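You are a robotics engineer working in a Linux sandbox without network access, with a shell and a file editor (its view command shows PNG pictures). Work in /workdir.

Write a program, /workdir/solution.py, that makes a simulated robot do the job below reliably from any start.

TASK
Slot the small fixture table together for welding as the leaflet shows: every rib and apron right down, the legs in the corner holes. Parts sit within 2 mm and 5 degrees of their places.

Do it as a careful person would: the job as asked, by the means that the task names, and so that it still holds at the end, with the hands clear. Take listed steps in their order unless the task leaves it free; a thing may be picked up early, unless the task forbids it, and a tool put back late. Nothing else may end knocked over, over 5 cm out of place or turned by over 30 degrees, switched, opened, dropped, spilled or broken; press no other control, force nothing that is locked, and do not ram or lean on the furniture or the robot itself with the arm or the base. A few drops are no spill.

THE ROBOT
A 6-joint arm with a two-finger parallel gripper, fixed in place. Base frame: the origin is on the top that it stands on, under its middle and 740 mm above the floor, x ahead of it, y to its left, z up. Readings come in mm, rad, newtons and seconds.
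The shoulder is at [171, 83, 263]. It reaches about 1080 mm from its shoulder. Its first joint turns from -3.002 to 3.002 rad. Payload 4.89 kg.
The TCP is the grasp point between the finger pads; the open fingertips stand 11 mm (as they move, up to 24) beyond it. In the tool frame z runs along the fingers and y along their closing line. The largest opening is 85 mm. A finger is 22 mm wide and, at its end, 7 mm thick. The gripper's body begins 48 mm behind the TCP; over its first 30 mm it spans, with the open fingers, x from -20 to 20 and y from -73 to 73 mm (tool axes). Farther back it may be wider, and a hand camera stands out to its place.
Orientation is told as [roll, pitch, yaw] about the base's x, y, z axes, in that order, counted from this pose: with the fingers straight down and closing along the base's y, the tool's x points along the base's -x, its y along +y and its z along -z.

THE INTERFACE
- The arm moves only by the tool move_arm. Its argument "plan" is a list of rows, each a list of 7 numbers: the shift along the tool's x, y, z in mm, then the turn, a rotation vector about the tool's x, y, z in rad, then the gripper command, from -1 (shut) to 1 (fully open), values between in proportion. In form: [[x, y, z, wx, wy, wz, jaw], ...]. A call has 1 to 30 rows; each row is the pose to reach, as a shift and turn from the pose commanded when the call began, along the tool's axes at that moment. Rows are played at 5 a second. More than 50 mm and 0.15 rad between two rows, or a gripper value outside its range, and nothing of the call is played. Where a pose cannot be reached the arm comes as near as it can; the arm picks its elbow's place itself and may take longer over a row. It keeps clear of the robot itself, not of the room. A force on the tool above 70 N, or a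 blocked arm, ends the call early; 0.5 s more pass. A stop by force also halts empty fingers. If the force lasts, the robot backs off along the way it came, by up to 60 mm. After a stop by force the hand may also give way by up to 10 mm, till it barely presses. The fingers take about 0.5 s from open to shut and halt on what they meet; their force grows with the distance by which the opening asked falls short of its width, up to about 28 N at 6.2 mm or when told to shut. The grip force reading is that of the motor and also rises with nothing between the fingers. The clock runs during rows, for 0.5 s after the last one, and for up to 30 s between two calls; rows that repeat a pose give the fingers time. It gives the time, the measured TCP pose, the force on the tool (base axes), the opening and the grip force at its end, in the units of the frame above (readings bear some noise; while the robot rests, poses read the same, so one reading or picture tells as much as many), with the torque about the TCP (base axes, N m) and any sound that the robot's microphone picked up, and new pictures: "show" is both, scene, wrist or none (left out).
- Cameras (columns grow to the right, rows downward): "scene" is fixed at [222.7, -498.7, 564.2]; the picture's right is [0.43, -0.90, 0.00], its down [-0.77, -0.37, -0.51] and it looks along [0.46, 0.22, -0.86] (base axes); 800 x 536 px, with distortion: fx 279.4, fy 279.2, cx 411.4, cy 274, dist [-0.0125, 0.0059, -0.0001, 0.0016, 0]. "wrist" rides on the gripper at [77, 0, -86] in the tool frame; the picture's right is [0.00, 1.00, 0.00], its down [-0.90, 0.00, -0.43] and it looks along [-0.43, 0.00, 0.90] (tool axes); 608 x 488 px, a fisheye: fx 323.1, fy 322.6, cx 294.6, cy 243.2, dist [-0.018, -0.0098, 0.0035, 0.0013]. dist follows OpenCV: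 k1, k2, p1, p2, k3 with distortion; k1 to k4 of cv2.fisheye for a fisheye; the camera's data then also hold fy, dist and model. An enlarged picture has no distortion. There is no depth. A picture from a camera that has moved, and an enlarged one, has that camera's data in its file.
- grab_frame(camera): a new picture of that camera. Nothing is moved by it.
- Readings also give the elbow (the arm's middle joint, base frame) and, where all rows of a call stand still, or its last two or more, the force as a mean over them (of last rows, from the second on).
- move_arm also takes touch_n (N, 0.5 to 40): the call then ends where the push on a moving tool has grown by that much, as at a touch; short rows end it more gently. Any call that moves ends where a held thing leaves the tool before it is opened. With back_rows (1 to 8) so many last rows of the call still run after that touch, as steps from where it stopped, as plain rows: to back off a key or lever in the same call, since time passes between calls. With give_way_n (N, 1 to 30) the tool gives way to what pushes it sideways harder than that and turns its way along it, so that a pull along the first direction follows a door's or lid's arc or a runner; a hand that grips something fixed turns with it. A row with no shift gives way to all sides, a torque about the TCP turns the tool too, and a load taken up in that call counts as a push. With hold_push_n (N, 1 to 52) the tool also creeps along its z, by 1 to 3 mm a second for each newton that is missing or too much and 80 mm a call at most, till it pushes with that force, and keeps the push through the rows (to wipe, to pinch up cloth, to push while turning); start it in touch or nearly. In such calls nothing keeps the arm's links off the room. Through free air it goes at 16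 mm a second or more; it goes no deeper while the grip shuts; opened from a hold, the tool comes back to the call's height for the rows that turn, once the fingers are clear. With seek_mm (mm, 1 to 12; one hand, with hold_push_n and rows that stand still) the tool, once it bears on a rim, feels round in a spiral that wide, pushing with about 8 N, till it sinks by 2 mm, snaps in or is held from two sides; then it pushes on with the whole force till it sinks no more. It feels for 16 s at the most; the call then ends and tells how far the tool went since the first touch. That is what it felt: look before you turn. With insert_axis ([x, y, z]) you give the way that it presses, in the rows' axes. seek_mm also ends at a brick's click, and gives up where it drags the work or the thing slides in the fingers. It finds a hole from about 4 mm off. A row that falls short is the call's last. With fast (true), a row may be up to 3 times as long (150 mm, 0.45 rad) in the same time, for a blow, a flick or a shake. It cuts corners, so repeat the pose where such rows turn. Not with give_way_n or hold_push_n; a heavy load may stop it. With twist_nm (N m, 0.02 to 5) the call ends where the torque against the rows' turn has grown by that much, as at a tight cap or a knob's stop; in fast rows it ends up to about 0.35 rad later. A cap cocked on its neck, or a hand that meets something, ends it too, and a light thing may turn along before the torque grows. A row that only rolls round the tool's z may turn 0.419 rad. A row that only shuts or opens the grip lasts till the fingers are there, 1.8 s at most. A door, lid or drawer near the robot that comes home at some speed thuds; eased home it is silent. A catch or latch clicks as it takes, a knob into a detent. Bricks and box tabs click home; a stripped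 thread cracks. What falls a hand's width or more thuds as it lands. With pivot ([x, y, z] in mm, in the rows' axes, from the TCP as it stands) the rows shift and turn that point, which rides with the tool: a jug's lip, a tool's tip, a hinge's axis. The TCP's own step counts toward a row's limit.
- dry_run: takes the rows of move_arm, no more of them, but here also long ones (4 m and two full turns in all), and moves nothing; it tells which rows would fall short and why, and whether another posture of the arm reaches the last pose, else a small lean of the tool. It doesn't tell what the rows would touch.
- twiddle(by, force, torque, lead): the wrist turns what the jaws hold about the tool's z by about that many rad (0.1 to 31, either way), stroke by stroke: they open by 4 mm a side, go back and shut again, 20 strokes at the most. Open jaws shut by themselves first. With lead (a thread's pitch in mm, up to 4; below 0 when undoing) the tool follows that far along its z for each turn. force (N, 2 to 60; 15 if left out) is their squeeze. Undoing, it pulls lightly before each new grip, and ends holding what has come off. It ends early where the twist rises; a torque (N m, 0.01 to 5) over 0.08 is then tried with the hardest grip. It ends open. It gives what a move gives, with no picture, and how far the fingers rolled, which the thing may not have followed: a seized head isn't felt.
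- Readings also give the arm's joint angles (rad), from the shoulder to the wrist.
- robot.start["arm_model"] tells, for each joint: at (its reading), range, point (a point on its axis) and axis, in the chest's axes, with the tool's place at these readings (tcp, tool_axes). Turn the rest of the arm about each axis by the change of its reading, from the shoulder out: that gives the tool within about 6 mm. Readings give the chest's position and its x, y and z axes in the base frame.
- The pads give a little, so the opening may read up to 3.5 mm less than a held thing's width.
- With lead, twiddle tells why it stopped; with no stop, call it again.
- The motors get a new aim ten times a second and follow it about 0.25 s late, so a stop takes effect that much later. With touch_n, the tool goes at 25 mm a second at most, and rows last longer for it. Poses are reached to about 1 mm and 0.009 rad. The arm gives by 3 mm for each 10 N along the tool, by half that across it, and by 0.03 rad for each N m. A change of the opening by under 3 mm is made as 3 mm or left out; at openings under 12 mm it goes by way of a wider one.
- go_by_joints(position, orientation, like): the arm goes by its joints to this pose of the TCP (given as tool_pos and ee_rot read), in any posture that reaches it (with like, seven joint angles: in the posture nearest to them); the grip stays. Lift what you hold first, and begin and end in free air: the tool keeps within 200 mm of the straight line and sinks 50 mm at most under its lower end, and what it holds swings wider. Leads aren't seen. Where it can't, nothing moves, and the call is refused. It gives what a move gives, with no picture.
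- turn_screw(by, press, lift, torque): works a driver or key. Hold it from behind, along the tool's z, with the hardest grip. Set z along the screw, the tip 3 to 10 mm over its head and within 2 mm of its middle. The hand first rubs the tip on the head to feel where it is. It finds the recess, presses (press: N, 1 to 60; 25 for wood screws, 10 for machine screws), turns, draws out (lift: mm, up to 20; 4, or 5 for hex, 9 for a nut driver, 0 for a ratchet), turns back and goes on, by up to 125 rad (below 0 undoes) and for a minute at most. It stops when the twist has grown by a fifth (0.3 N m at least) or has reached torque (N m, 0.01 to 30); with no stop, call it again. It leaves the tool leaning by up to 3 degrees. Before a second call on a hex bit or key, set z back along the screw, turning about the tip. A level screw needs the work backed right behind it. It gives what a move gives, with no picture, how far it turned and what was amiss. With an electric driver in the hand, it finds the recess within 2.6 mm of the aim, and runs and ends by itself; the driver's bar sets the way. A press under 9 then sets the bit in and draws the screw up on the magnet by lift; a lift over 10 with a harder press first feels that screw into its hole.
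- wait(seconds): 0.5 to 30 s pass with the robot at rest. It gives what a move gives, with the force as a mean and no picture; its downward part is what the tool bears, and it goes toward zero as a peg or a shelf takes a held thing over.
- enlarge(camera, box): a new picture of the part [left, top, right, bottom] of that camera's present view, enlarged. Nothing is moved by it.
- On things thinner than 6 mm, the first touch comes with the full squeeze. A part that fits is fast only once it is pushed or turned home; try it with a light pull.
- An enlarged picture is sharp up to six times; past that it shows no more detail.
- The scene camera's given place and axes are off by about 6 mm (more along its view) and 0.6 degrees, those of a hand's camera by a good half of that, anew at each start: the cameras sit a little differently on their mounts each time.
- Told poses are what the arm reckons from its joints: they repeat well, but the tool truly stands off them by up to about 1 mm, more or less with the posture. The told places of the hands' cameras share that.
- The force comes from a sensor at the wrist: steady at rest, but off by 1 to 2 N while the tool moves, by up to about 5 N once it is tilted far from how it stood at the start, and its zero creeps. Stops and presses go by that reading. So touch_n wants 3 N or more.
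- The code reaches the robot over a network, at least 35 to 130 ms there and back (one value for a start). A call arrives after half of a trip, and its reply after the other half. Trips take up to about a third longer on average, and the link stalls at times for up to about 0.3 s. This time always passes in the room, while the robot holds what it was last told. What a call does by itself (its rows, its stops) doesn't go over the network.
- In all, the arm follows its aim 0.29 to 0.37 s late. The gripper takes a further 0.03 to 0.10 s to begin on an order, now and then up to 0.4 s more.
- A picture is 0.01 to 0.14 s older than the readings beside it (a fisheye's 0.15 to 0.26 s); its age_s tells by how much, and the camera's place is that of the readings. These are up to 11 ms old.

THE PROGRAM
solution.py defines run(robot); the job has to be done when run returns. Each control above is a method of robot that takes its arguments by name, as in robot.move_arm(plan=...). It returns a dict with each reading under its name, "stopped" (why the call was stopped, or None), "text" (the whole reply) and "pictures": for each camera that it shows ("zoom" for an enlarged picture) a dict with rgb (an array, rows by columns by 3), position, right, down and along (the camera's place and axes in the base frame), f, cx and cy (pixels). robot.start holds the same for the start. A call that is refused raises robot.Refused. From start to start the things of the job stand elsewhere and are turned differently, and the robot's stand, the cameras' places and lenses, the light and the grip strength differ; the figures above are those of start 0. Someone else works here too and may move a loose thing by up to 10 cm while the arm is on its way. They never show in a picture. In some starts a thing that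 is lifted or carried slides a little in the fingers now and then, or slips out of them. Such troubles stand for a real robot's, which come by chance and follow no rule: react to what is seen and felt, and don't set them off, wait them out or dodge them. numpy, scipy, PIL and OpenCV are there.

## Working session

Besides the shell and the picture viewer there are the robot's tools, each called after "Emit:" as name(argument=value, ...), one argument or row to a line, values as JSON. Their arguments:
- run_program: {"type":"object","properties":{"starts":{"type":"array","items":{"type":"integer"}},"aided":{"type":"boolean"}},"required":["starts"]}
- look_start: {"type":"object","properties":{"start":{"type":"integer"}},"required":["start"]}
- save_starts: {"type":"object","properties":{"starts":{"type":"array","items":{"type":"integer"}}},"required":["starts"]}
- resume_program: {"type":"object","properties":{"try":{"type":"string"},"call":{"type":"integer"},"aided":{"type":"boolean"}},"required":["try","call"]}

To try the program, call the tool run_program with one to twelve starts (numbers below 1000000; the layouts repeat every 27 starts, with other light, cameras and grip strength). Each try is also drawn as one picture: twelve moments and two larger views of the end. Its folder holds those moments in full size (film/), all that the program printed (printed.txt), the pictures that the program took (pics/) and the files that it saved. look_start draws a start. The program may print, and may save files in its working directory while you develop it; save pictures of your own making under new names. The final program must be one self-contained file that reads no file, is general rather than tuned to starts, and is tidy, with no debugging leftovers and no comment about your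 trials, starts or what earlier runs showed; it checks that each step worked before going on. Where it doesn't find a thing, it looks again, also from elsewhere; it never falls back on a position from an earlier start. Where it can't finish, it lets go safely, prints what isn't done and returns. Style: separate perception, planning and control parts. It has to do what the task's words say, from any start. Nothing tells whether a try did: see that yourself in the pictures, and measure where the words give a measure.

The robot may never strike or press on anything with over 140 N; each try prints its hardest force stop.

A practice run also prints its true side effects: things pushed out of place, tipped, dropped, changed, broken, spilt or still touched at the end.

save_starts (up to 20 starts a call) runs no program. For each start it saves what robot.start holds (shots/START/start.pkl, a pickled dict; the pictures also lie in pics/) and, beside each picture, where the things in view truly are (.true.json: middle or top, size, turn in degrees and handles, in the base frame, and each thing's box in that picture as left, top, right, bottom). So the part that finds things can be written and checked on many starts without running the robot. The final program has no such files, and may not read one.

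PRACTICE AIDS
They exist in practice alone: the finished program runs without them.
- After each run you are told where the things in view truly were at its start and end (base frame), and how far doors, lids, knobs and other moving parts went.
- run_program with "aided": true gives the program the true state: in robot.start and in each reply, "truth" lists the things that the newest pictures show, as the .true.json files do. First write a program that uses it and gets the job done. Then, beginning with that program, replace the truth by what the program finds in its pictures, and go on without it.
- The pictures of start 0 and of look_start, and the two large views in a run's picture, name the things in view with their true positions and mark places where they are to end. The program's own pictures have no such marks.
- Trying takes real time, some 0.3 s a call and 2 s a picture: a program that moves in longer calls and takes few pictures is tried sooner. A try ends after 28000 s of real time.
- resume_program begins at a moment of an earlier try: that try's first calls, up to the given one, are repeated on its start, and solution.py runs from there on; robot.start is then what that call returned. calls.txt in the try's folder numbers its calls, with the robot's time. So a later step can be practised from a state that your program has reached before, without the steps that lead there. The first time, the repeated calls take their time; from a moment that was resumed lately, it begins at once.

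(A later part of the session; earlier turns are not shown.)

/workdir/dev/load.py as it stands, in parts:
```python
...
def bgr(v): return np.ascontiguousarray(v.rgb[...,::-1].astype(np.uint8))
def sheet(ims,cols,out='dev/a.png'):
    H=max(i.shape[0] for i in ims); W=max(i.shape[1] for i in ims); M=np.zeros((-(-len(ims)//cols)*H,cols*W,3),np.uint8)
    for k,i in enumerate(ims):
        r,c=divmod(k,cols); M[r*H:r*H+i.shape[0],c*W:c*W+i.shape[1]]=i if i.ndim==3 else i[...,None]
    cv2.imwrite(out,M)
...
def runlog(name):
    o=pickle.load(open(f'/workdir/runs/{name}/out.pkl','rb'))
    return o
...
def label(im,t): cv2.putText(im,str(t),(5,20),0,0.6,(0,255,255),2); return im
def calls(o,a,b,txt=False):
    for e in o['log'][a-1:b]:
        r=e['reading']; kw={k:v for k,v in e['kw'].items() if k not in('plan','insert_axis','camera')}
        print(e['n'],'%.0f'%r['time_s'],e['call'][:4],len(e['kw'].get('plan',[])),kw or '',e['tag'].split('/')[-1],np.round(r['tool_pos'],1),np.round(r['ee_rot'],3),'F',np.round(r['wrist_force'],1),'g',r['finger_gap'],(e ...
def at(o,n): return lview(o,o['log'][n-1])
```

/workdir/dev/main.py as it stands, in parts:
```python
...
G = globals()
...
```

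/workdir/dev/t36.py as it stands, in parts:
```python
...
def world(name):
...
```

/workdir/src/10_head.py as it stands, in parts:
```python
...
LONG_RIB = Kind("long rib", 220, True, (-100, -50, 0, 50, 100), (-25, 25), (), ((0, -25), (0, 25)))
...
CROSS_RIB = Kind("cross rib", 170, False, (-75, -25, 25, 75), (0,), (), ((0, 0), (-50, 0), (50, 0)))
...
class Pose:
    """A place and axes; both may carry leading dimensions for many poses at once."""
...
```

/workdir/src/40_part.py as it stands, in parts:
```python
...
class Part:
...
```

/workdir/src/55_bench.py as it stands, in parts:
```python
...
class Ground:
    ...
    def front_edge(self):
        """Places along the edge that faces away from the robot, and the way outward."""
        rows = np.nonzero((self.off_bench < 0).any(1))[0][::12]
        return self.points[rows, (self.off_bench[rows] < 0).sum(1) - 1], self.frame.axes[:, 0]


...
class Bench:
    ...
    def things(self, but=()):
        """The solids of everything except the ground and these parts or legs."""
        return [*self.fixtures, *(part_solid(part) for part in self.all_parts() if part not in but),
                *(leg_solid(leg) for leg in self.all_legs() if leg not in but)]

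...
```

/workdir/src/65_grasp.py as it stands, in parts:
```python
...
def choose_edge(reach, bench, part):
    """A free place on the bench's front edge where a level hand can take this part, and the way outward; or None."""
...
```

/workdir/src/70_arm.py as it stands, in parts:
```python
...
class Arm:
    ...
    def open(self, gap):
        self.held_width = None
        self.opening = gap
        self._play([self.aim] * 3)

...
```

```bash
cd /workdir; for s in 100 103; do echo == $s; grep -n -E "DROP|SETBACK|STOP|stray|plan_part_move (None|.*(EDGE|SHOVE))|plan_shove|choose_edge" runs/018_start$s/trace.txt | cut -c1-150 | head -42; done
```

```text
== 100
50: 162   383 DROP advance_part/move_part/slot_in 1 12
51: 163   386 SETBACK the held thing slipped in or out of the fingers [ 279.1 -375.5  100.9]
52: 174   412 find_stray_part (P[ 281.6 -297.2   37.3], 0.78) [3.9s]
53: 180   430 find_stray_part (P[ 281.6 -296.9   36.8], 0.72) [3.7s]
60: 193   456 plan_part_move None [1.0s]
61: 193   456 choose_edge ([ 509.68 -334.54    0.  ], [ 1. -0.  0.]) [0.1s]
63: 195   462 plan_part_move None [1.0s]
64: 195   462 plan_shove Move(cost 0.00 w0 final SHOVE P[ 361.6 -297.5   38.4]) [1.5s]
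65: 212   505 find_stray_part (P[ 301.9 -297.5   38.5], 0.84) [2.3s]
66: 218   522 find_stray_part (P[ 301.7 -297.2   37.8], 0.75) [3.2s]
67: 218   522 plan_part_move None [1.3s]
68: 218   522 choose_edge ([ 509.68 -334.54    0.  ], [ 1. -0.  0.]) [0.1s]
70: 221   535 plan_part_move None [1.6s]
71: 221   535 plan_shove Move(cost 1.70 w40 final SHOVE P[ 301.6 -325.5   38.5]) [0.9s]
72: 239   576 find_stray_part (P[ 301.9 -297.3   37.8], 0.81) [3.7s]
73: 239   576 plan_part_move None [1.6s]
74: 239   576 choose_edge ([ 509.68 -334.54    0.  ], [ 1. -0.  0.]) [0.1s]
76: 241   586 plan_part_move None [1.3s]
77: 241   586 plan_shove Move(cost 1.70 w40 final SHOVE P[ 301.8 -313.3   37.8]) [0.8s]
78: 259   627 find_stray_part (P[ 301.8 -297.3   38.2], 0.80) [3.7s]
79: 259   627 plan_part_move None [1.5s]
80: 259   627 choose_edge ([ 509.68 -334.54    0.  ], [ 1. -0.  0.]) [0.1s]
82: 261   637 plan_part_move None [1.5s]
83: 261   637 plan_shove Move(cost 1.70 w40 final SHOVE P[ 301.8 -313.3   38.2]) [0.9s]
84: 279   678 find_stray_part (P[ 302.  -297.4   38.6], 0.80) [3.2s]
85: 279   678 plan_part_move None [1.1s]
86: 279   678 choose_edge ([ 509.68 -334.54    0.  ], [ 1. -0.  0.]) [0.1s]
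88: 281   688 plan_part_move None [1.1s]
89: 281   688 plan_shove Move(cost 1.70 w40 final SHOVE P[ 301.9 -313.4   38.6]) [0.6s]
90: 299   727 find_stray_part (P[ 302.  -297.8   39.3], 0.79) [2.5s]
91: 299   727 plan_part_move None [1.0s]
92: 299   727 choose_edge ([ 509.68 -334.54    0.  ], [ 1. -0.  0.]) [0.0s]
94: 301   736 plan_part_move None [1.0s]
95: 301   736 plan_shove Move(cost 1.70 w40 final SHOVE P[ 302.  -313.8   39.3]) [0.5s]
96: 318   774 find_stray_part (P[ 302.1 -297.5   39.2], 0.85) [2.4s]
97: 318   774 plan_part_move None [0.9s]
98: 318   774 choose_edge ([ 509.68 -334.54    0.  ], [ 1. -0.  0.]) [0.0s]
100: 320   783 plan_part_move None [0.9s]
101: 320   783 plan_shove Move(cost 1.70 w40 final SHOVE P[ 302.  -325.5   39.2]) [0.5s]
102: 337   821 find_stray_part (P[ 302.3 -297.    38.7], 0.85) [2.3s]
103: 337   821 plan_part_move None [0.8s]
104: 337   821 choose_edge ([ 509.68 -334.54    0.  ], [ 1. -0.  0.]) [0.0s]
== 103
24:  74   192 DROP advance_part/move_part/slot_in 1 22
25:  75   194 SETBACK the held thing slipped in or out of the fingers [ 200.2 -794.9  108.5]
26:  86   221 find_stray_part (P[ 231.5 -809.7   37.2], 1.00) [3.3s]
28:  88   229 plan_part_move None [0.4s]
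29:  88   229 choose_edge ([ 508.04 -234.8     0.  ], [1. 0. 0.]) [0.1s]
31:  91   239 plan_part_move None [0.4s]
32:  91   239 plan_shove Move(cost 0.50 w0 final SHOVE P[ 231.4 -699.7   37.2]) [1.0s]
33: 107   284 find_stray_part (P[ 225.2 -774.5   25.5], 0.89) [3.5s]
34: 113   302 find_stray_part (P[ 225.3 -774.5   25.7], 0.79) [3.4s]
35: 113   302 plan_part_move None [0.5s]
36: 113   302 choose_edge ([ 508.04 -234.8     0.  ], [1. 0. 0.]) [0.1s]
38: 115   313 plan_part_move None [0.5s]
39: 115   313 plan_shove Move(cost 1.90 w40 final SHOVE P[ 209.3 -774.5   25.7]) [0.3s]
40: 133   355 find_stray_part (P[ 209.3 -774.8   25.6], 0.93) [5.0s]
41: 133   355 plan_part_move None [0.8s]
42: 133   355 choose_edge ([ 508.04 -234.8     0.  ], [1. 0. 0.]) [0.1s]
44: 135   367 plan_part_move Move(cost 0.24 w46 final EDGE P[ 514.4 -234.8    2. ]) [0.3s]
45: 157   426 find_stray_part (P[ 512.9 -233.9    1.3], 0.90) [4.5s]
52: 185   508 STOP advance_part/move_part/slot_in stopped in row 17: the held thing left the tool; the commanded pose is now the measured one
53: 185   508 SETBACK the held thing slipped in or out of the fingers [ 347.8 -533.1  107.8]
54: 196   536 find_stray_part (P[ 333.5 -580.7   48.5], 0.93) [4.2s]
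55: 202   552 find_stray_part (P[ 371.9 -812.2    9.1], 0.56) [6.8s]
74: 268   718 DROP advance_part/move_part/slot_in 11 30
75: 269   723 SETBACK the held thing slipped in or out of the fingers [ 280.5 -296.   109.8]
76: 280   750 find_stray_part (P[ 305.5 -297.5   51.6], 0.91) [2.6s]
82: 293   787 plan_part_move None [1.8s]
83: 293   787 choose_edge None [0.1s]
84: 293   787 plan_part_move None [1.9s]
85: 293   787 plan_part_move None [0.9s]
86: 293   787 plan_shove Move(cost 0.80 w40 final SHOVE P[ 313.5 -311.4   51.6]) [0.1s]
88: 315   844 find_stray_part (P[ 308.1 -329.7    1.1], 0.90) [2.3s]
89: 315   844 plan_part_move None [1.0s]
90: 315   844 choose_edge None [0.1s]
91: 315   844 plan_part_move None [1.0s]
97: 341   913 find_stray_part (P[ 308.1 -329.7    1.4], 0.88) [2.3s]
98: 341   913 plan_part_move None [0.9s]
99: 341   913 choose_edge None [0.1s]
100: 341   913 plan_part_move None [0.9s]
101: 341   913 plan_shove Move(cost 0.00 w0 final SHOVE P[ 343.1 -329.7    1.4]) [1.4s]
102: 357   958 find_stray_part (P[ 310.8 -342.1    1.7], 0.92) [2.3s]
103: 357   958 plan_part_move None [1.6s]
104: 357   958 choose_edge None [0.1s]
```

View /workdir/runs/018_start100/film.png

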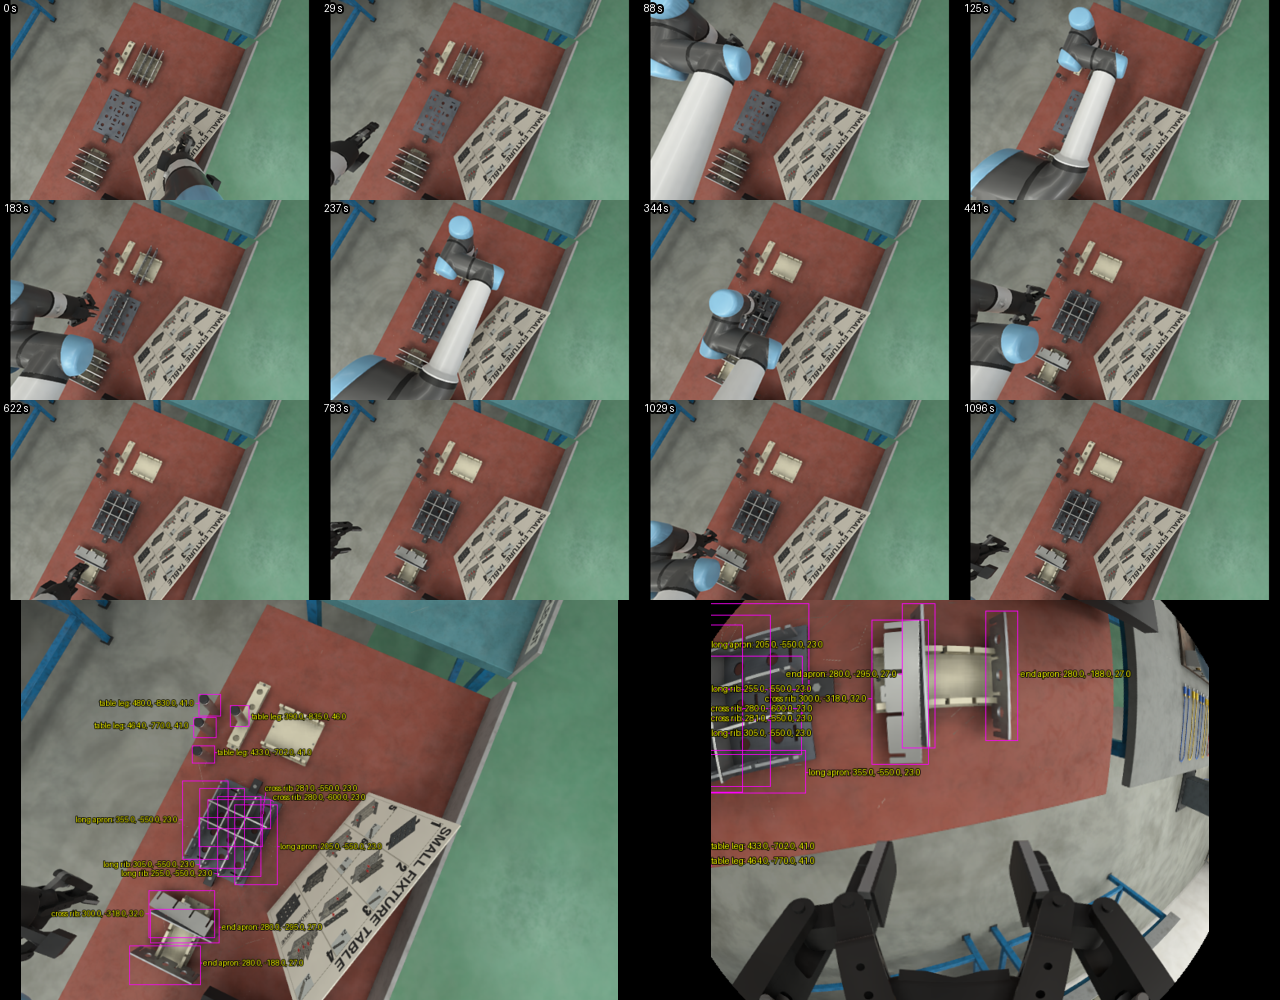

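```bash
cd /workdir; python - <<'E' | cut -c1-200
exec(open('dev/load.py').read())
o=runlog('018_start100'); calls(o,196,206); calls(o,222,233)
ns=[e['n'] for e in o['log'][164:241] if e['call']=='enlarge' and 'search_part' in e['tag']]
sheet([label(cv2.resize(bgr(at(o,n)),None,fx=.7,fy=.7),n) for n in ns[3:6]+ns[-3:]],3)
E
```

```text
196 470 move 21  take_part [ 180.2 -315.4  100.9] [ 0.002 -0.002 -1.571] F [ 0.6  0.2 -0.3] g 0.0   
197 471 move 2  reach_for [ 180.2 -315.4  100.9] [ 0.002 -0.002 -1.571] F [0.7 0.2 0. ] g 0.0   
198 472 move 2  reach_for [ 179.7 -316.7  100.5] [ 0.002 -0.002 -1.571] F [0.7 0.8 0. ] g 0.0   
199 476 move 13 {'touch_n': 5} reach_for [ 179.9 -316.8   59.4] [ 0.002 -0.002 -1.571] F [0.5 0.6 0.2] g 0.0   
200 478 move 8 {'touch_n': 3.5} take_part [ 179.7 -316.8   52.8] [ 0.002 -0.002 -1.571] F [0.  0.3 0.8] g 0.0   
201 481 move 26 {'touch_n': 12} move_part [ 209.8 -316.7   53.3] [-0.005 -0.003 -1.571] F [-3.   0.3  0.1] g 0.0 stopped in row 14: the force on the tool changed b  
202 482 move 3  release [ 209.8 -316.7   53.3] [-0.003 -0.003 -1.572] F [-3.   0.1  0.3] g 0.0   
203 484 move 6  release [ 209.6 -316.4   97.6] [-0.002 -0.005 -1.573] F [ 0.3  0.4 -0.8] g 0.0   
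204 489 move 22  look_from [ 443.8 -764.4  292. ] [ 0.005  0.307 -2.67 ] F [-0.4  0.2  0.2] g 0.0   
205 491 move 3  look_from [ 443.8 -764.4  292. ] [ 0.005  0.307 -2.67 ] F [-0.3  0.2  0. ] g 85.1   
206 491 grab 0  look_from [ 443.8 -764.4  292. ] [ 0.005  0.307 -2.67 ] F [-0.3  0.2  0. ] g 85.1   
222 540 move 8  take_part [ 387.1 -339.8   91.6] [0.37  0.007 0.   ] F [0.6 0.6 0. ] g 58.2   
223 541 move 2  reach_for [ 387.1 -339.8   91.6] [0.37  0.007 0.   ] F [ 0.5  0.3 -0.1] g 58.2   
224 542 move 2  reach_for [ 387.2 -339.7   91.5] [0.373 0.019 0.   ] F [0.1 0.6 0. ] g 58.2   
225 545 move 13 {'touch_n': 5} reach_for [ 386.9 -325.4   53.4] [0.375 0.019 0.   ] F [ 0.1 -0.3 -0.2] g 58.2   
226 548 move 10 {'touch_n': 3.5} take_part [ 386.5 -322.7   45.8] [0.373 0.019 0.   ] F [-0.1  0.  -0.4] g 58.2   
227 550 move 4  take_part [ 386.6 -322.8   45.7] [0.374 0.023 0.   ] F [0.1 1.1 2.3] g 40.0   
228 551 move 9 {'touch_n': 12} move_part [ 386.6 -322.9   45.9] [ 0.379  0.019 -0.002] F [-0.5  2.3  0.9] g 40.0 stopped in row 5: the force on the tool changed by  
229 553 move 3  release [ 386.8 -323.7   45.8] [ 0.368  0.023 -0.002] F [ 0.   0.3 -0.5] g 58.2   
230 554 move 6  release [ 386.9 -339.    87.1] [ 0.368  0.023 -0.002] F [-0.3  0.6 -0.7] g 58.2   
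231 560 move 23  look_from [ 436.7 -776.4  294.2] [0.    0.309 1.566] F [ 0.4  1.  -0.2] g 58.2   
232 561 move 3  look_from [ 436.8 -776.3  294.2] [0.    0.309 1.564] F [0.2 1.2 0. ] g 85.1   
233 561 grab 0  look_from [ 436.8 -776.3  294.2] [0.    0.309 1.564] F [0.2 1.2 0. ] g 85.1   
```

View /workdir/dev/a.png

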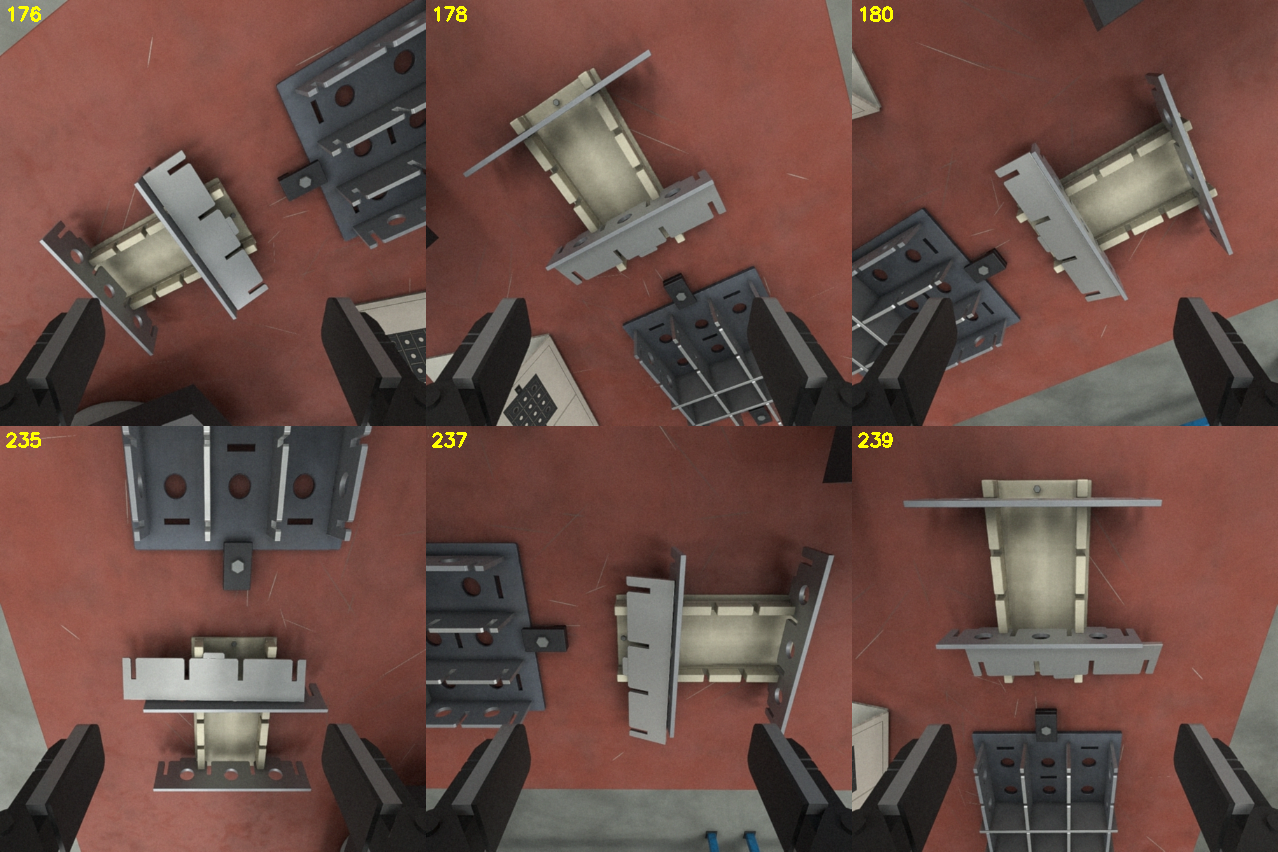

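```bash
cd /workdir; cat dev/t36.py; echo == 107; grep -n -E "DROP|SETBACK|STOP|stray|plan_part_move|plan_shove|choose_edge|lower|fit_held|fit_seated|plan_press" runs/018_start107/trace.txt | cut -c1-150 | head -50
```

```text
exec(open('dev/load.py').read())
K={k.name:k for k in LEAFLET_ORDER}
def world(name):
    o=runlog(name); st=pickle.load(open(f'shots/{int(name.split("start")[1])%27}/start.pkl','rb')); R=Reach(st)
    B=Bench(Plate(*o['plate'])); E=[e for e in o['log'] if e['tag'].startswith('get_bearings/') and e['call']=='grab_frame' and 'find_plate' not in e['tag']]; V=[lview(o,e) for e in E]
    T={t['name']+str(t['centre']):t for e in E for t in e['truth']}.values()
    for kinds in RACKS:
        P=[Part(K[t['name']],Pose(np.array(t['centre'])+22.5*UP,turn(UP*np.radians(t['yaw']))),True) for t in T if t['name'] in [k.name for k in kinds]]
        B.parts+=P; B.fixtures+=rack_solids(P)
    for t in T:
        if t['name']=='table leg': B.legs.append(Pose(np.array(t['centre'])+40.75*UP,np.eye(3)))
        if 'leaflet' in t['name']:
            foot=Pose(np.array([*t['centre'][:2],0.]),turn(UP*np.radians(t['yaw']))).nudged([0,-96.5,0,0,0,0])
            B.true_leaflet=Solid((foot@Pose(np.zeros(3),turn([-LEAFLET_LEAN,0,0]))).backed(-148.5),(218,8,156.5)); B.fixtures.append(B.true_leaflet)
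    B.ground.add(V,B.things()); B.views=V
    return o,R,B
if __name__=='__main__':
  for nm in sorted(glob.glob('runs/01[34]_*')):
    if nm[-2:] in ('29','31','35','39','40'): continue
    o,reach,bench=world(nm[5:]); t0=time.time(); e=choose_edge(reach,bench); t1=time.time(); L=find_leaflet(bench.views,bench.plate)
    print(nm[5:],bench.plate.centre[:2].round(),e and e[0].round(),'%.1f %.1f'%(t1-t0,time.time()-t1),L and (L[0].pose.position-bench.true_leaflet.pose.position).round())
== 107
19:  52   133 plan_part_move Move(cost 0.11 w4 final SEAT P[ 304.4 -548.8   46. ]) [0.1s]
21:  61   156 fit_held_part long rib d[ 0.36  0.64 -2.29] r[-0. -1. -5.] 0.79 [0.2s]
22:  63   159 lower 0.98 [0.0s]
23:  68   169 fit_seated_part long rib d[ 0.07  0.14 -0.14] r[ 0.  5. -1.] 0.91 [0.1s]
25:  74   180 plan_part_move Move(cost 0.11 w4 final SEAT P[ 254.4 -548.8   46. ]) [0.1s]
27:  83   202 fit_held_part long rib d[0.03 0.83 0.01] r[ 0. -0. -3.] 0.85 [0.2s]
28:  86   207 lower -0.26 [0.0s]
29:  91   217 fit_seated_part long rib d[-0.56  0.31 -0.34] r[ 1. -6.  1.] 0.94 [0.1s]
31:  97   228 plan_part_move Move(cost 0.11 w4 final SEAT P[ 354.4 -548.8   46. ]) [0.1s]
33: 103   243 DROP advance_part/move_part/slot_in 16 26
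34: 104   249 SETBACK the held thing slipped in or out of the fingers [ 348.9 -567.8  139.1]
35: 115   274 find_stray_part (P[ 302.5 -604.8   34. ], 0.89) [4.7s]
36: 121   294 find_stray_part (P[ 302.7 -604.7   34.4], 0.88) [4.6s]
37: 124   310 fit_seated_part long rib d[0.77 0.05 8.54] r[-1.  1. -0.] 0.48 [0.1s]
38: 127   319 fit_seated_part long rib d[ 1.12 -0.08 27.93] r[-9.  0.  0.] 0.34 [0.1s]
39: 127   319 SETBACK a long rib is not down in its place [ 241.2 -548.3  185.5]
40: 137   345 find_stray_part (P[ 255.6 -548.    42.6], 0.51) [5.0s]
41: 143   365 find_stray_part (P[ 256.5 -534.1   42.9], 0.49) [4.8s]
42: 149   383 find_stray_part (P[ 301.9 -654.8   33.1], 0.73) [4.6s]
43: 155   403 find_stray_part (P[ 256.5 -550.3   43.8], 0.52) [5.0s]
44: 161   423 find_stray_part (P[ 236.6 -332.3   51.5], 0.57) [4.4s]
45: 167   443 find_stray_part (P[  58.  -483.    47.6], 0.56) [3.7s]
46: 173   462 find_stray_part (P[ 255.4 -549.    39.7], 0.49) [3.3s]
47: 179   480 find_stray_part (P[ 255.6 -550.3   41.4], 0.54) [3.4s]
48: 185   496 find_stray_part (P[ 302.8 -504.5   34. ], 0.68) [3.2s]
49: 191   514 find_stray_part (P[ 255.4 -548.1   47.7], 0.50) [5.1s]
50: 197   533 find_stray_part (P[ 255.7 -549.6   42.4], 0.64) [4.7s]
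51: 203   552 find_stray_part (P[ 256.4 -547.5   43.4], 0.55) [5.0s]
52: 209   571 find_stray_part (P[ 302.3 -655.    33.9], 0.70) [5.0s]
53: 215   590 find_stray_part (P[ 300.6 -504.4   30.4], 0.50) [5.2s]
54: 221   608 find_stray_part (P[ 256.1 -451.5   43.5], 0.52) [5.2s]
55: 227   627 find_stray_part (P[ 256.3 -548.5   36.4], 0.58) [4.9s]
56: 233   647 find_stray_part (P[ 320.7 -332.8   53.6], 0.53) [3.8s]
57: 239   666 find_stray_part (P[ 295.1 -548.4   40.2], 0.56) [3.3s]
58: 245   684 find_stray_part (P[ 371.3 -861.8    8.1], 0.48) [3.3s]
59: 251   696 find_stray_part (P[ 371.4 -861.4    8.6], 0.45) [3.3s]
60: 257   714 find_stray_part (P[ 371.8 -862.3    7.5], 0.53) [3.3s]
61: 263   727 find_stray_part (P[ 371.2 -861.4    8. ], 0.51) [2.9s]
62: 269   746 find_stray_part (P[ 224.1 -184.6   46.9], 0.57) [3.0s]
63: 276   770 find_stray_part (P[ 317.4 -224.2   52.9], 0.50) [3.1s]
64: 282   786 find_stray_part (P[ 304.7 -184.3    5. ], 0.58) [3.2s]
65: 288   804 find_stray_part (P[ 269.  -260.9   47.6], 0.46) [2.9s]
66: 295   829 find_stray_part (P[ 407.6 -843.1    8.5], 0.62) [2.8s]
67: 301   846 find_stray_part (P[ 407.9 -861.6    8.2], 0.50) [3.0s]
68: 307   862 find_stray_part (P[ 412.3 -856.7    4.8], 0.59) [3.0s]
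69: 313   876 find_stray_part (P[ 369.7 -861.1    4.1], 0.51) [2.9s]
70: 319   896 find_stray_part (P[ 253.8 -224.4   48. ], 0.55) [4.4s]
71: 326   919 find_stray_part (P[ 254.9 -334.8    4.1], 0.47) [5.1s]
72: 330   933 SETBACK there is no way for the arm to go [ 190.2 -206.6  172.3]
74: 343   967 find_stray_part (P[ 255.5 -548.6   42. ], 0.58) [4.9s]
```

View /workdir/runs/018_start107/film.png

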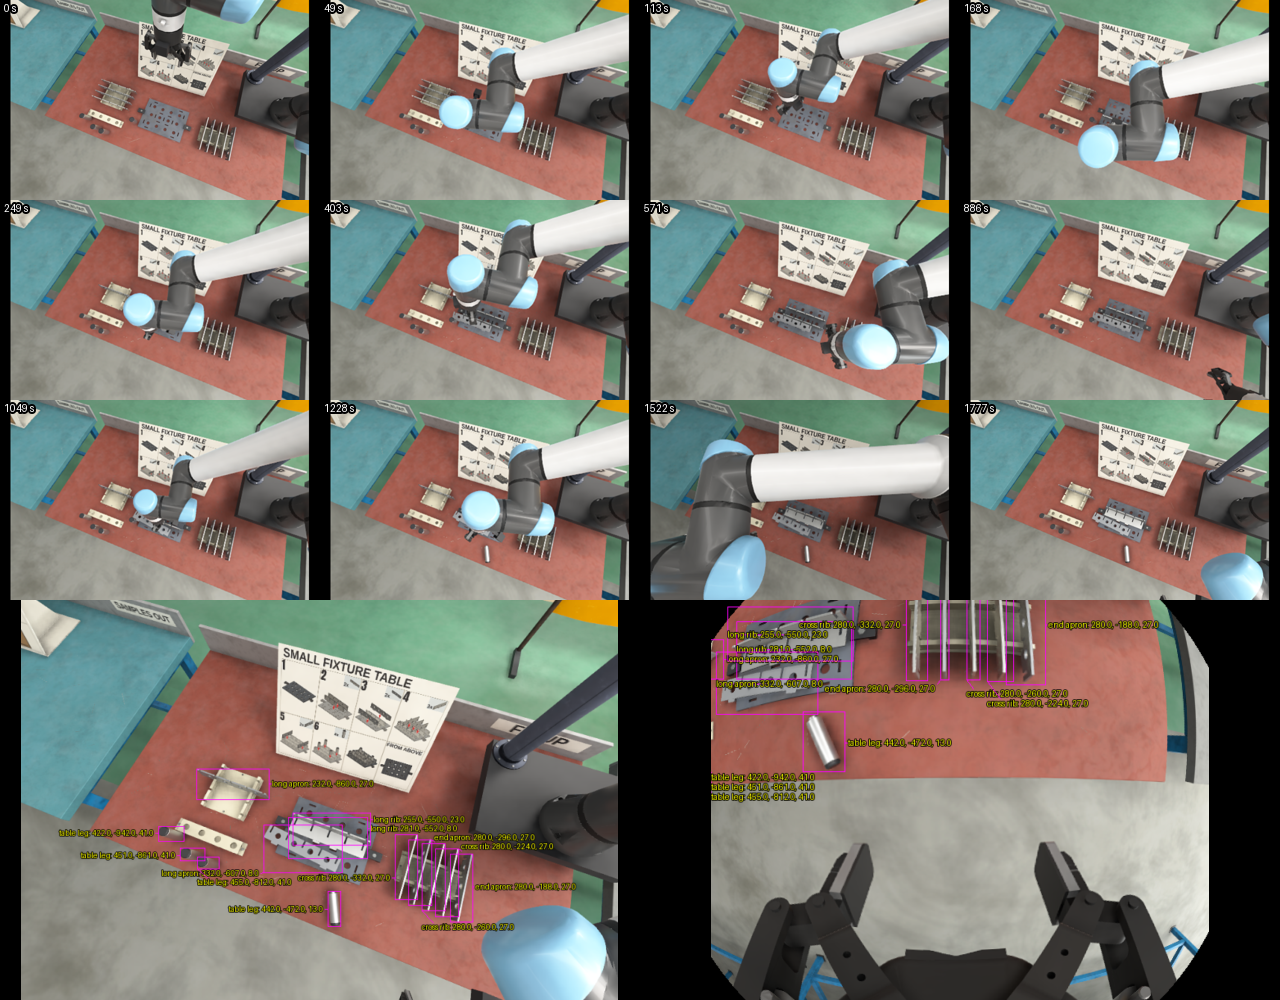

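```bash
cd /workdir; grep -n -E "DROP|SETBACK|STOP|stray.*0\.[7-9]|plan_|choose_edge|lower|fit_held|fit_seated" runs/018_start107/trace.txt | cut -c1-150 | awk -F: '$1>72' | head -36; python - <<'E' | cut -c1-260
exec(open('dev/load.py').read())
o=runlog('018_start107')
for n in (121,127): print([(t['name'],t['centre'],t['yaw'],t['tilt']) for t in o['log'][n-1]['truth'] if 'long' in t['name']])
sheet([label(cv2.resize(bgr(at(o,n)),None,fx=.7,fy=.7),n) for n in (117,119,121,124,127)],3)
E
```

```text
75: 349   984 find_stray_part (P[ 297.2 -549.2   45.1], 0.84) [5.2s]
76: 352   999 fit_seated_part long rib d[-0.49  0.34 -0.45] r[ 2. -6.  1.] 0.94 [0.1s]
77: 352   999 plan_part_move Move(cost 0.55 w4 final SEAT P[ 304.4 -548.8   46. ]) [0.2s]
78: 360  1014 fit_held_part long rib d[0.17 0.38 0.01] r[ 0.  1. -1.] 0.97 [0.3s]
79: 363  1031 SEEK advance_part/move_part/slot_in/lower stopped in row 4: it sank and bears again, or is held from two sides; the commanded pose is no
80: 364  1049 SEEK advance_part/move_part/slot_in/lower None
81: 364  1049 lower 1.02 [0.0s]
82: 369  1059 fit_seated_part long rib d[ 0.61  0.07 24.48] r[0. 0. 0.] 0.18 [0.1s]
83: 372  1068 fit_seated_part long rib d[-0.22  0.05  2.21] r[2. 7. 0.] 0.32 [0.2s]
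84: 372  1068 SETBACK a long rib is not down in its place [ 240.8 -549.9  182.9]
85: 382  1096 find_stray_part (P[ 304.6 -602.5    7.5], 0.79) [4.8s]
86: 388  1116 find_stray_part (P[ 304.6 -602.4    7.6], 0.75) [4.9s]
87: 390  1124 fit_seated_part long rib d[-0.54  0.31 -0.29] r[ 3. -6.  1.] 0.92 [0.1s]
88: 390  1124 plan_part_move None [1.3s]
89: 390  1124 choose_edge ([ 499.5  -358.86    0.  ], [ 1. -0.  0.]) [0.1s]
91: 393  1135 plan_part_move Move(cost 0.80 w46 final EDGE P[ 513.5 -358.9    2. ]) [0.3s]
93: 397  1144 plan_leg_move (Grip(P[ -0.   -0.  -15.9] z[ 0.  0. -1.]), P[ 351.  -693.9   81.7], P[ 431.5 -412.8   81.5]) [0.0s]
94: 397  1144 plan_parking (Grip(P[ -0.   -0.  -15.9] z[ 0.  0. -1.]), P[ 351.  -693.9   81.7], P[ 431.5 -412.8   81.5]) [0.0s]
95: 403  1158 DROP advance_part/move_part/park/put_down_leg/bring_leg 13 19
96: 404  1163 SETBACK the held thing slipped in or out of the fingers [ 425.9 -430.2   84.2]
99: 426  1214 find_stray_part (P[ 304.3 -602.7    6.9], 0.83) [3.1s]
100: 432  1233 find_stray_part (P[ 304.5 -602.5    7.3], 0.84) [2.9s]
101: 435  1245 fit_seated_part long rib d[-0.52  0.32 -0.35] r[ 4. -5.  1.] 0.90 [0.1s]
102: 435  1245 plan_part_move None [1.0s]
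103: 435  1245 choose_edge ([ 499.51 -286.86    0.  ], [ 1. -0.  0.]) [0.1s]
105: 438  1256 plan_part_move Move(cost 0.80 w46 final EDGE P[ 513.4 -286.9    2. ]) [0.4s]
106: 441  1265 SETBACK a finger met something on the way to a grasp [ 321.6 -644.5   58.6]
107: 451  1290 find_stray_part (P[ 304.6 -602.4    7.4], 0.89) [4.8s]
108: 453  1299 fit_seated_part long rib d[-0.3   0.22 -0.38] r[ 1. -5.  1.] 0.80 [0.1s]
109: 453  1299 plan_part_move None [1.2s]
110: 453  1299 choose_edge ([ 499.51 -286.86    0.  ], [ 1. -0.  0.]) [0.1s]
112: 456  1310 plan_part_move Move(cost 0.80 w46 final EDGE P[ 513.4 -286.9    2. ]) [0.4s]
113: 464  1328 SETBACK the fingers did not close on the thing [ 321.6 -645.5   34.6]
114: 474  1353 find_stray_part (P[ 305.8 -602.9    7.4], 0.93) [3.8s]
115: 476  1361 fit_seated_part long rib d[-0.01  0.22 -0.13] r[ 5.  3. -1.] 0.87 [0.1s]
116: 476  1361 plan_part_move None [0.7s]
[('long rib', [302.0, -550.0, 23.0], 90.0, 10), ('long apron', [322.0, -606.0, 21.0], 90.0, 53), ('long apron', [232.0, -860.0, 27.0], 90.0, 0), ('long rib', [255.0, -550.0, 23.0], 90.0, 0)]
[('long rib', [302.0, -550.0, 23.0], 90.0, 10), ('long apron', [322.0, -606.0, 21.0], 90.0, 53), ('long apron', [232.0, -860.0, 27.0], 90.0, 0), ('long rib', [255.0, -550.0, 23.0], 90.0, 0)]
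```

View /workdir/dev/a.png

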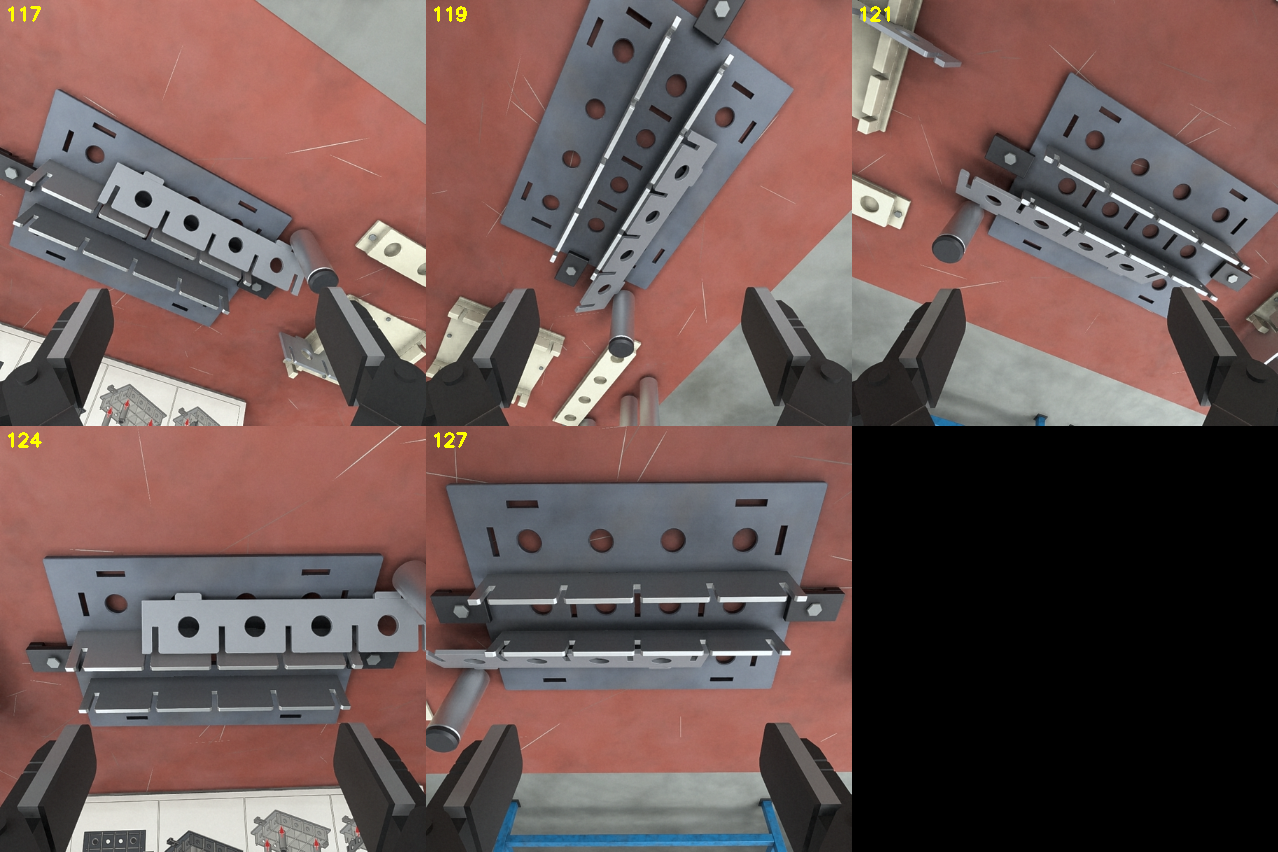

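```bash
cd /workdir; grep -n -E "DROP|SETBACK" runs/018_start106/trace.txt | head -7 | cut -c1-120; grep -n -E "DROP|SETBACK|among|plan_park|plan_leg|> P.*\[[-0-9. ]*0\.[0-8][0-9]?\]" runs/018_start104/trace.txt | cut -c1-170| head -30; python - <<'E' | cut -c1-260
__name__='x'; exec(open('dev/t36.py').read())
o=runlog('018_start106')
print([(t['centre'],t['tilt']) for e in o['log'][-40:] for t in e.get('truth') or [] if 'leg' in t['name'] and t['centre'][1]<-650][:1])
o,R,B=world('018_start103')
for k in (LONG_RIB,CROSS_RIB):
    e=choose_edge(R,B,Part(k,Pose(np.array([300,-300,0.]),np.eye(3)))); print(e)
print(B.ground.front_edge()[0][:,:2].round().T[:,20:50])
E
```

```text
29:  94   236 DROP advance_part/move_part/slot_in 5 22
30:  95   240 SETBACK the held thing slipped in or out of the fingers [ 342.4 -725.8  108.5]
36: 123   319 DROP advance_part/move_part/slot_in 2 19
37: 124   323 SETBACK the held thing slipped in or out of the fingers [ 341.3 -724.6  109.3]
80: 281   729 DROP advance_leg/set_leg/bring_leg 14 19
81: 282   735 SETBACK the held thing slipped in or out of the fingers [ 380.2 -574.9  145.8]
233: 794  2059 SETBACK no leg was found [ 213.7 -488.7  139.6]
64: 221   544 plan_leg_move (Grip(P[-0.  -0.  -4.9] z[ 0.  0. -1.]), P[ 477.3 -729.1   82.2], P[ 380.4 -575.6   82. ]) [0.6s]
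65: 226   556 DROP advance_leg/set_leg/bring_leg 7 21
66: 227   560 SETBACK the held thing slipped in or out of the fingers [ 431.4 -657.2  142.4]
79: 267   654 plan_leg_move (Grip(P[-5.5 -0.  -3.6] z[ 0.26  0.   -0.97]), P[ 476.4 -837.8   81.9], P[ 380.4 -575.6   82. ]) [1.0s]
80: 272   669 DROP advance_leg/set_leg/bring_leg 8 23
81: 273   674 SETBACK the held thing slipped in or out of the fingers [ 432.4 -716.9  173. ]
85: 292   717 surest_among_ribs 1 None None [0.0s]
87: 296   725 surest_among_ribs 1 None None [0.0s]
89: 300   732 surest_among_ribs 1 None None [0.0s]
91: 304   740 surest_among_ribs 1 None None [0.0s]
93: 314   763 surest_among_ribs 25 None None [0.5s]
106: 354   873 plan_leg_move (Grip(P[-0.  -0.  -2.9] z[ 0.  0. -1.]), P[ 478.8 -659.    82.1], P[ 380.4 -575.6   82. ]) [0.4s]
107: 360   886 DROP advance_leg/set_leg/bring_leg 5 23
108: 361   890 SETBACK the held thing slipped in or out of the fingers [ 455.  -638.4  164. ]
113: 384   938 surest_among_ribs 1 None None [0.0s]
115: 388   946 surest_among_ribs 1 None None [0.0s]
117: 392   954 surest_among_ribs 1 None None [0.0s]
119: 396   963 surest_among_ribs 1 None None [0.0s]
120: 402   978 surest_among_ribs 25 None None [0.8s]
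133: 441  1092 plan_leg_move (Grip(P[-12.1  -0.   -3.1] z[ 0.5   0.   -0.87]), P[ 471.6 -955.3   81.7], P[ 380.4 -575.6   82. ]) [0.4s]
138: 466  1148 SETBACK a leg is no longer where it was [ 446.5 -649.   181.3]
142: 483  1193 surest_among_ribs 1 None None [0.0s]
144: 487  1202 surest_among_ribs 1 None None [0.0s]
146: 491  1210 surest_among_ribs 1 None None [0.0s]
149: 505  1246 surest_among_ribs 25 None None [0.5s]
153: 523  1300 surest_among_ribs 1 None None [0.0s]
155: 527  1309 surest_among_ribs 1 None None [0.0s]
157: 531  1317 surest_among_ribs 1 None None [0.0s]
159: 535  1326 surest_among_ribs 1 None None [0.0s]
161: 539  1334 surest_among_ribs 1 None None [0.0s]
[([310.0, -683.0, 41.0], 180)]
(array([ 500.154 , -354.8036,    0.    ]), array([1.    , 0.0009, 0.    ]))
(array([ 500.154 , -354.8036,    0.    ]), array([1.    , 0.0009, 0.    ]))
[[ 500.  500.  500.  500.  500.  500.  500.  500.  500.  500.  500.  500.  500.  500.  500.  500.  500.  500.  500.  500.  500.  500.  500.  500.  500.  500.  500.  498.  498.  498.]
 [-667. -643. -619. -595. -571. -547. -523. -499. -475. -451. -427. -403. -379. -355. -331. -307. -283. -259. -235. -211. -187. -163. -139. -115.  -91.  -67.  -43.  -19.    5.   29.]]
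```

```bash
cd /workdir; cat > dev/t42.py <<'E'
__name__='x'; exec(open('dev/t36.py').read())
def gim(G):
    im=np.zeros((*G.red.shape,3),np.uint8); im[G.off_bench<0]=(90,90,90); im[G.red]=(0,0,160); im[G.off_unknown<0]=(0,200,200); return im[150:620,150:420]
o,R,B=world('018_start103'); ims=[gim(B.ground)]
def add(ns):
    B.ground.add([at(o,n) for n in ns],B.things()); print(ns,B.ground.front_edge()[0][28:44:3,0].round(),choose_edge(R,B,Part(CROSS_RIB,Pose(np.array([300,-300,0.]),np.eye(3)))) is not None); ims.append(label(gim(B.ground).copy(),ns[-1]))
add([e['n'] for e in o['log'][:80] if e['call']=='enlarge' and 'inspect_leg' in e['tag']])
for n in (86,157,196,280): add([n-4,n-2,n])
sheet(ims,6)
E
python dev/t42.py
```

```text
[32, 34, 36, 38, 40, 42, 44, 46] [514. 512. 510. 508. 506. 504.] True
[82, 84, 86] [514. 512. 510. 508. 506. 504.] True
[153, 155, 157] [520. 518. 518. 516. 514. 514.] False
[192, 194, 196] [520. 518. 518. 516. 514. 514.] False
[276, 278, 280] [520. 518. 518. 516. 514. 514.] False
```

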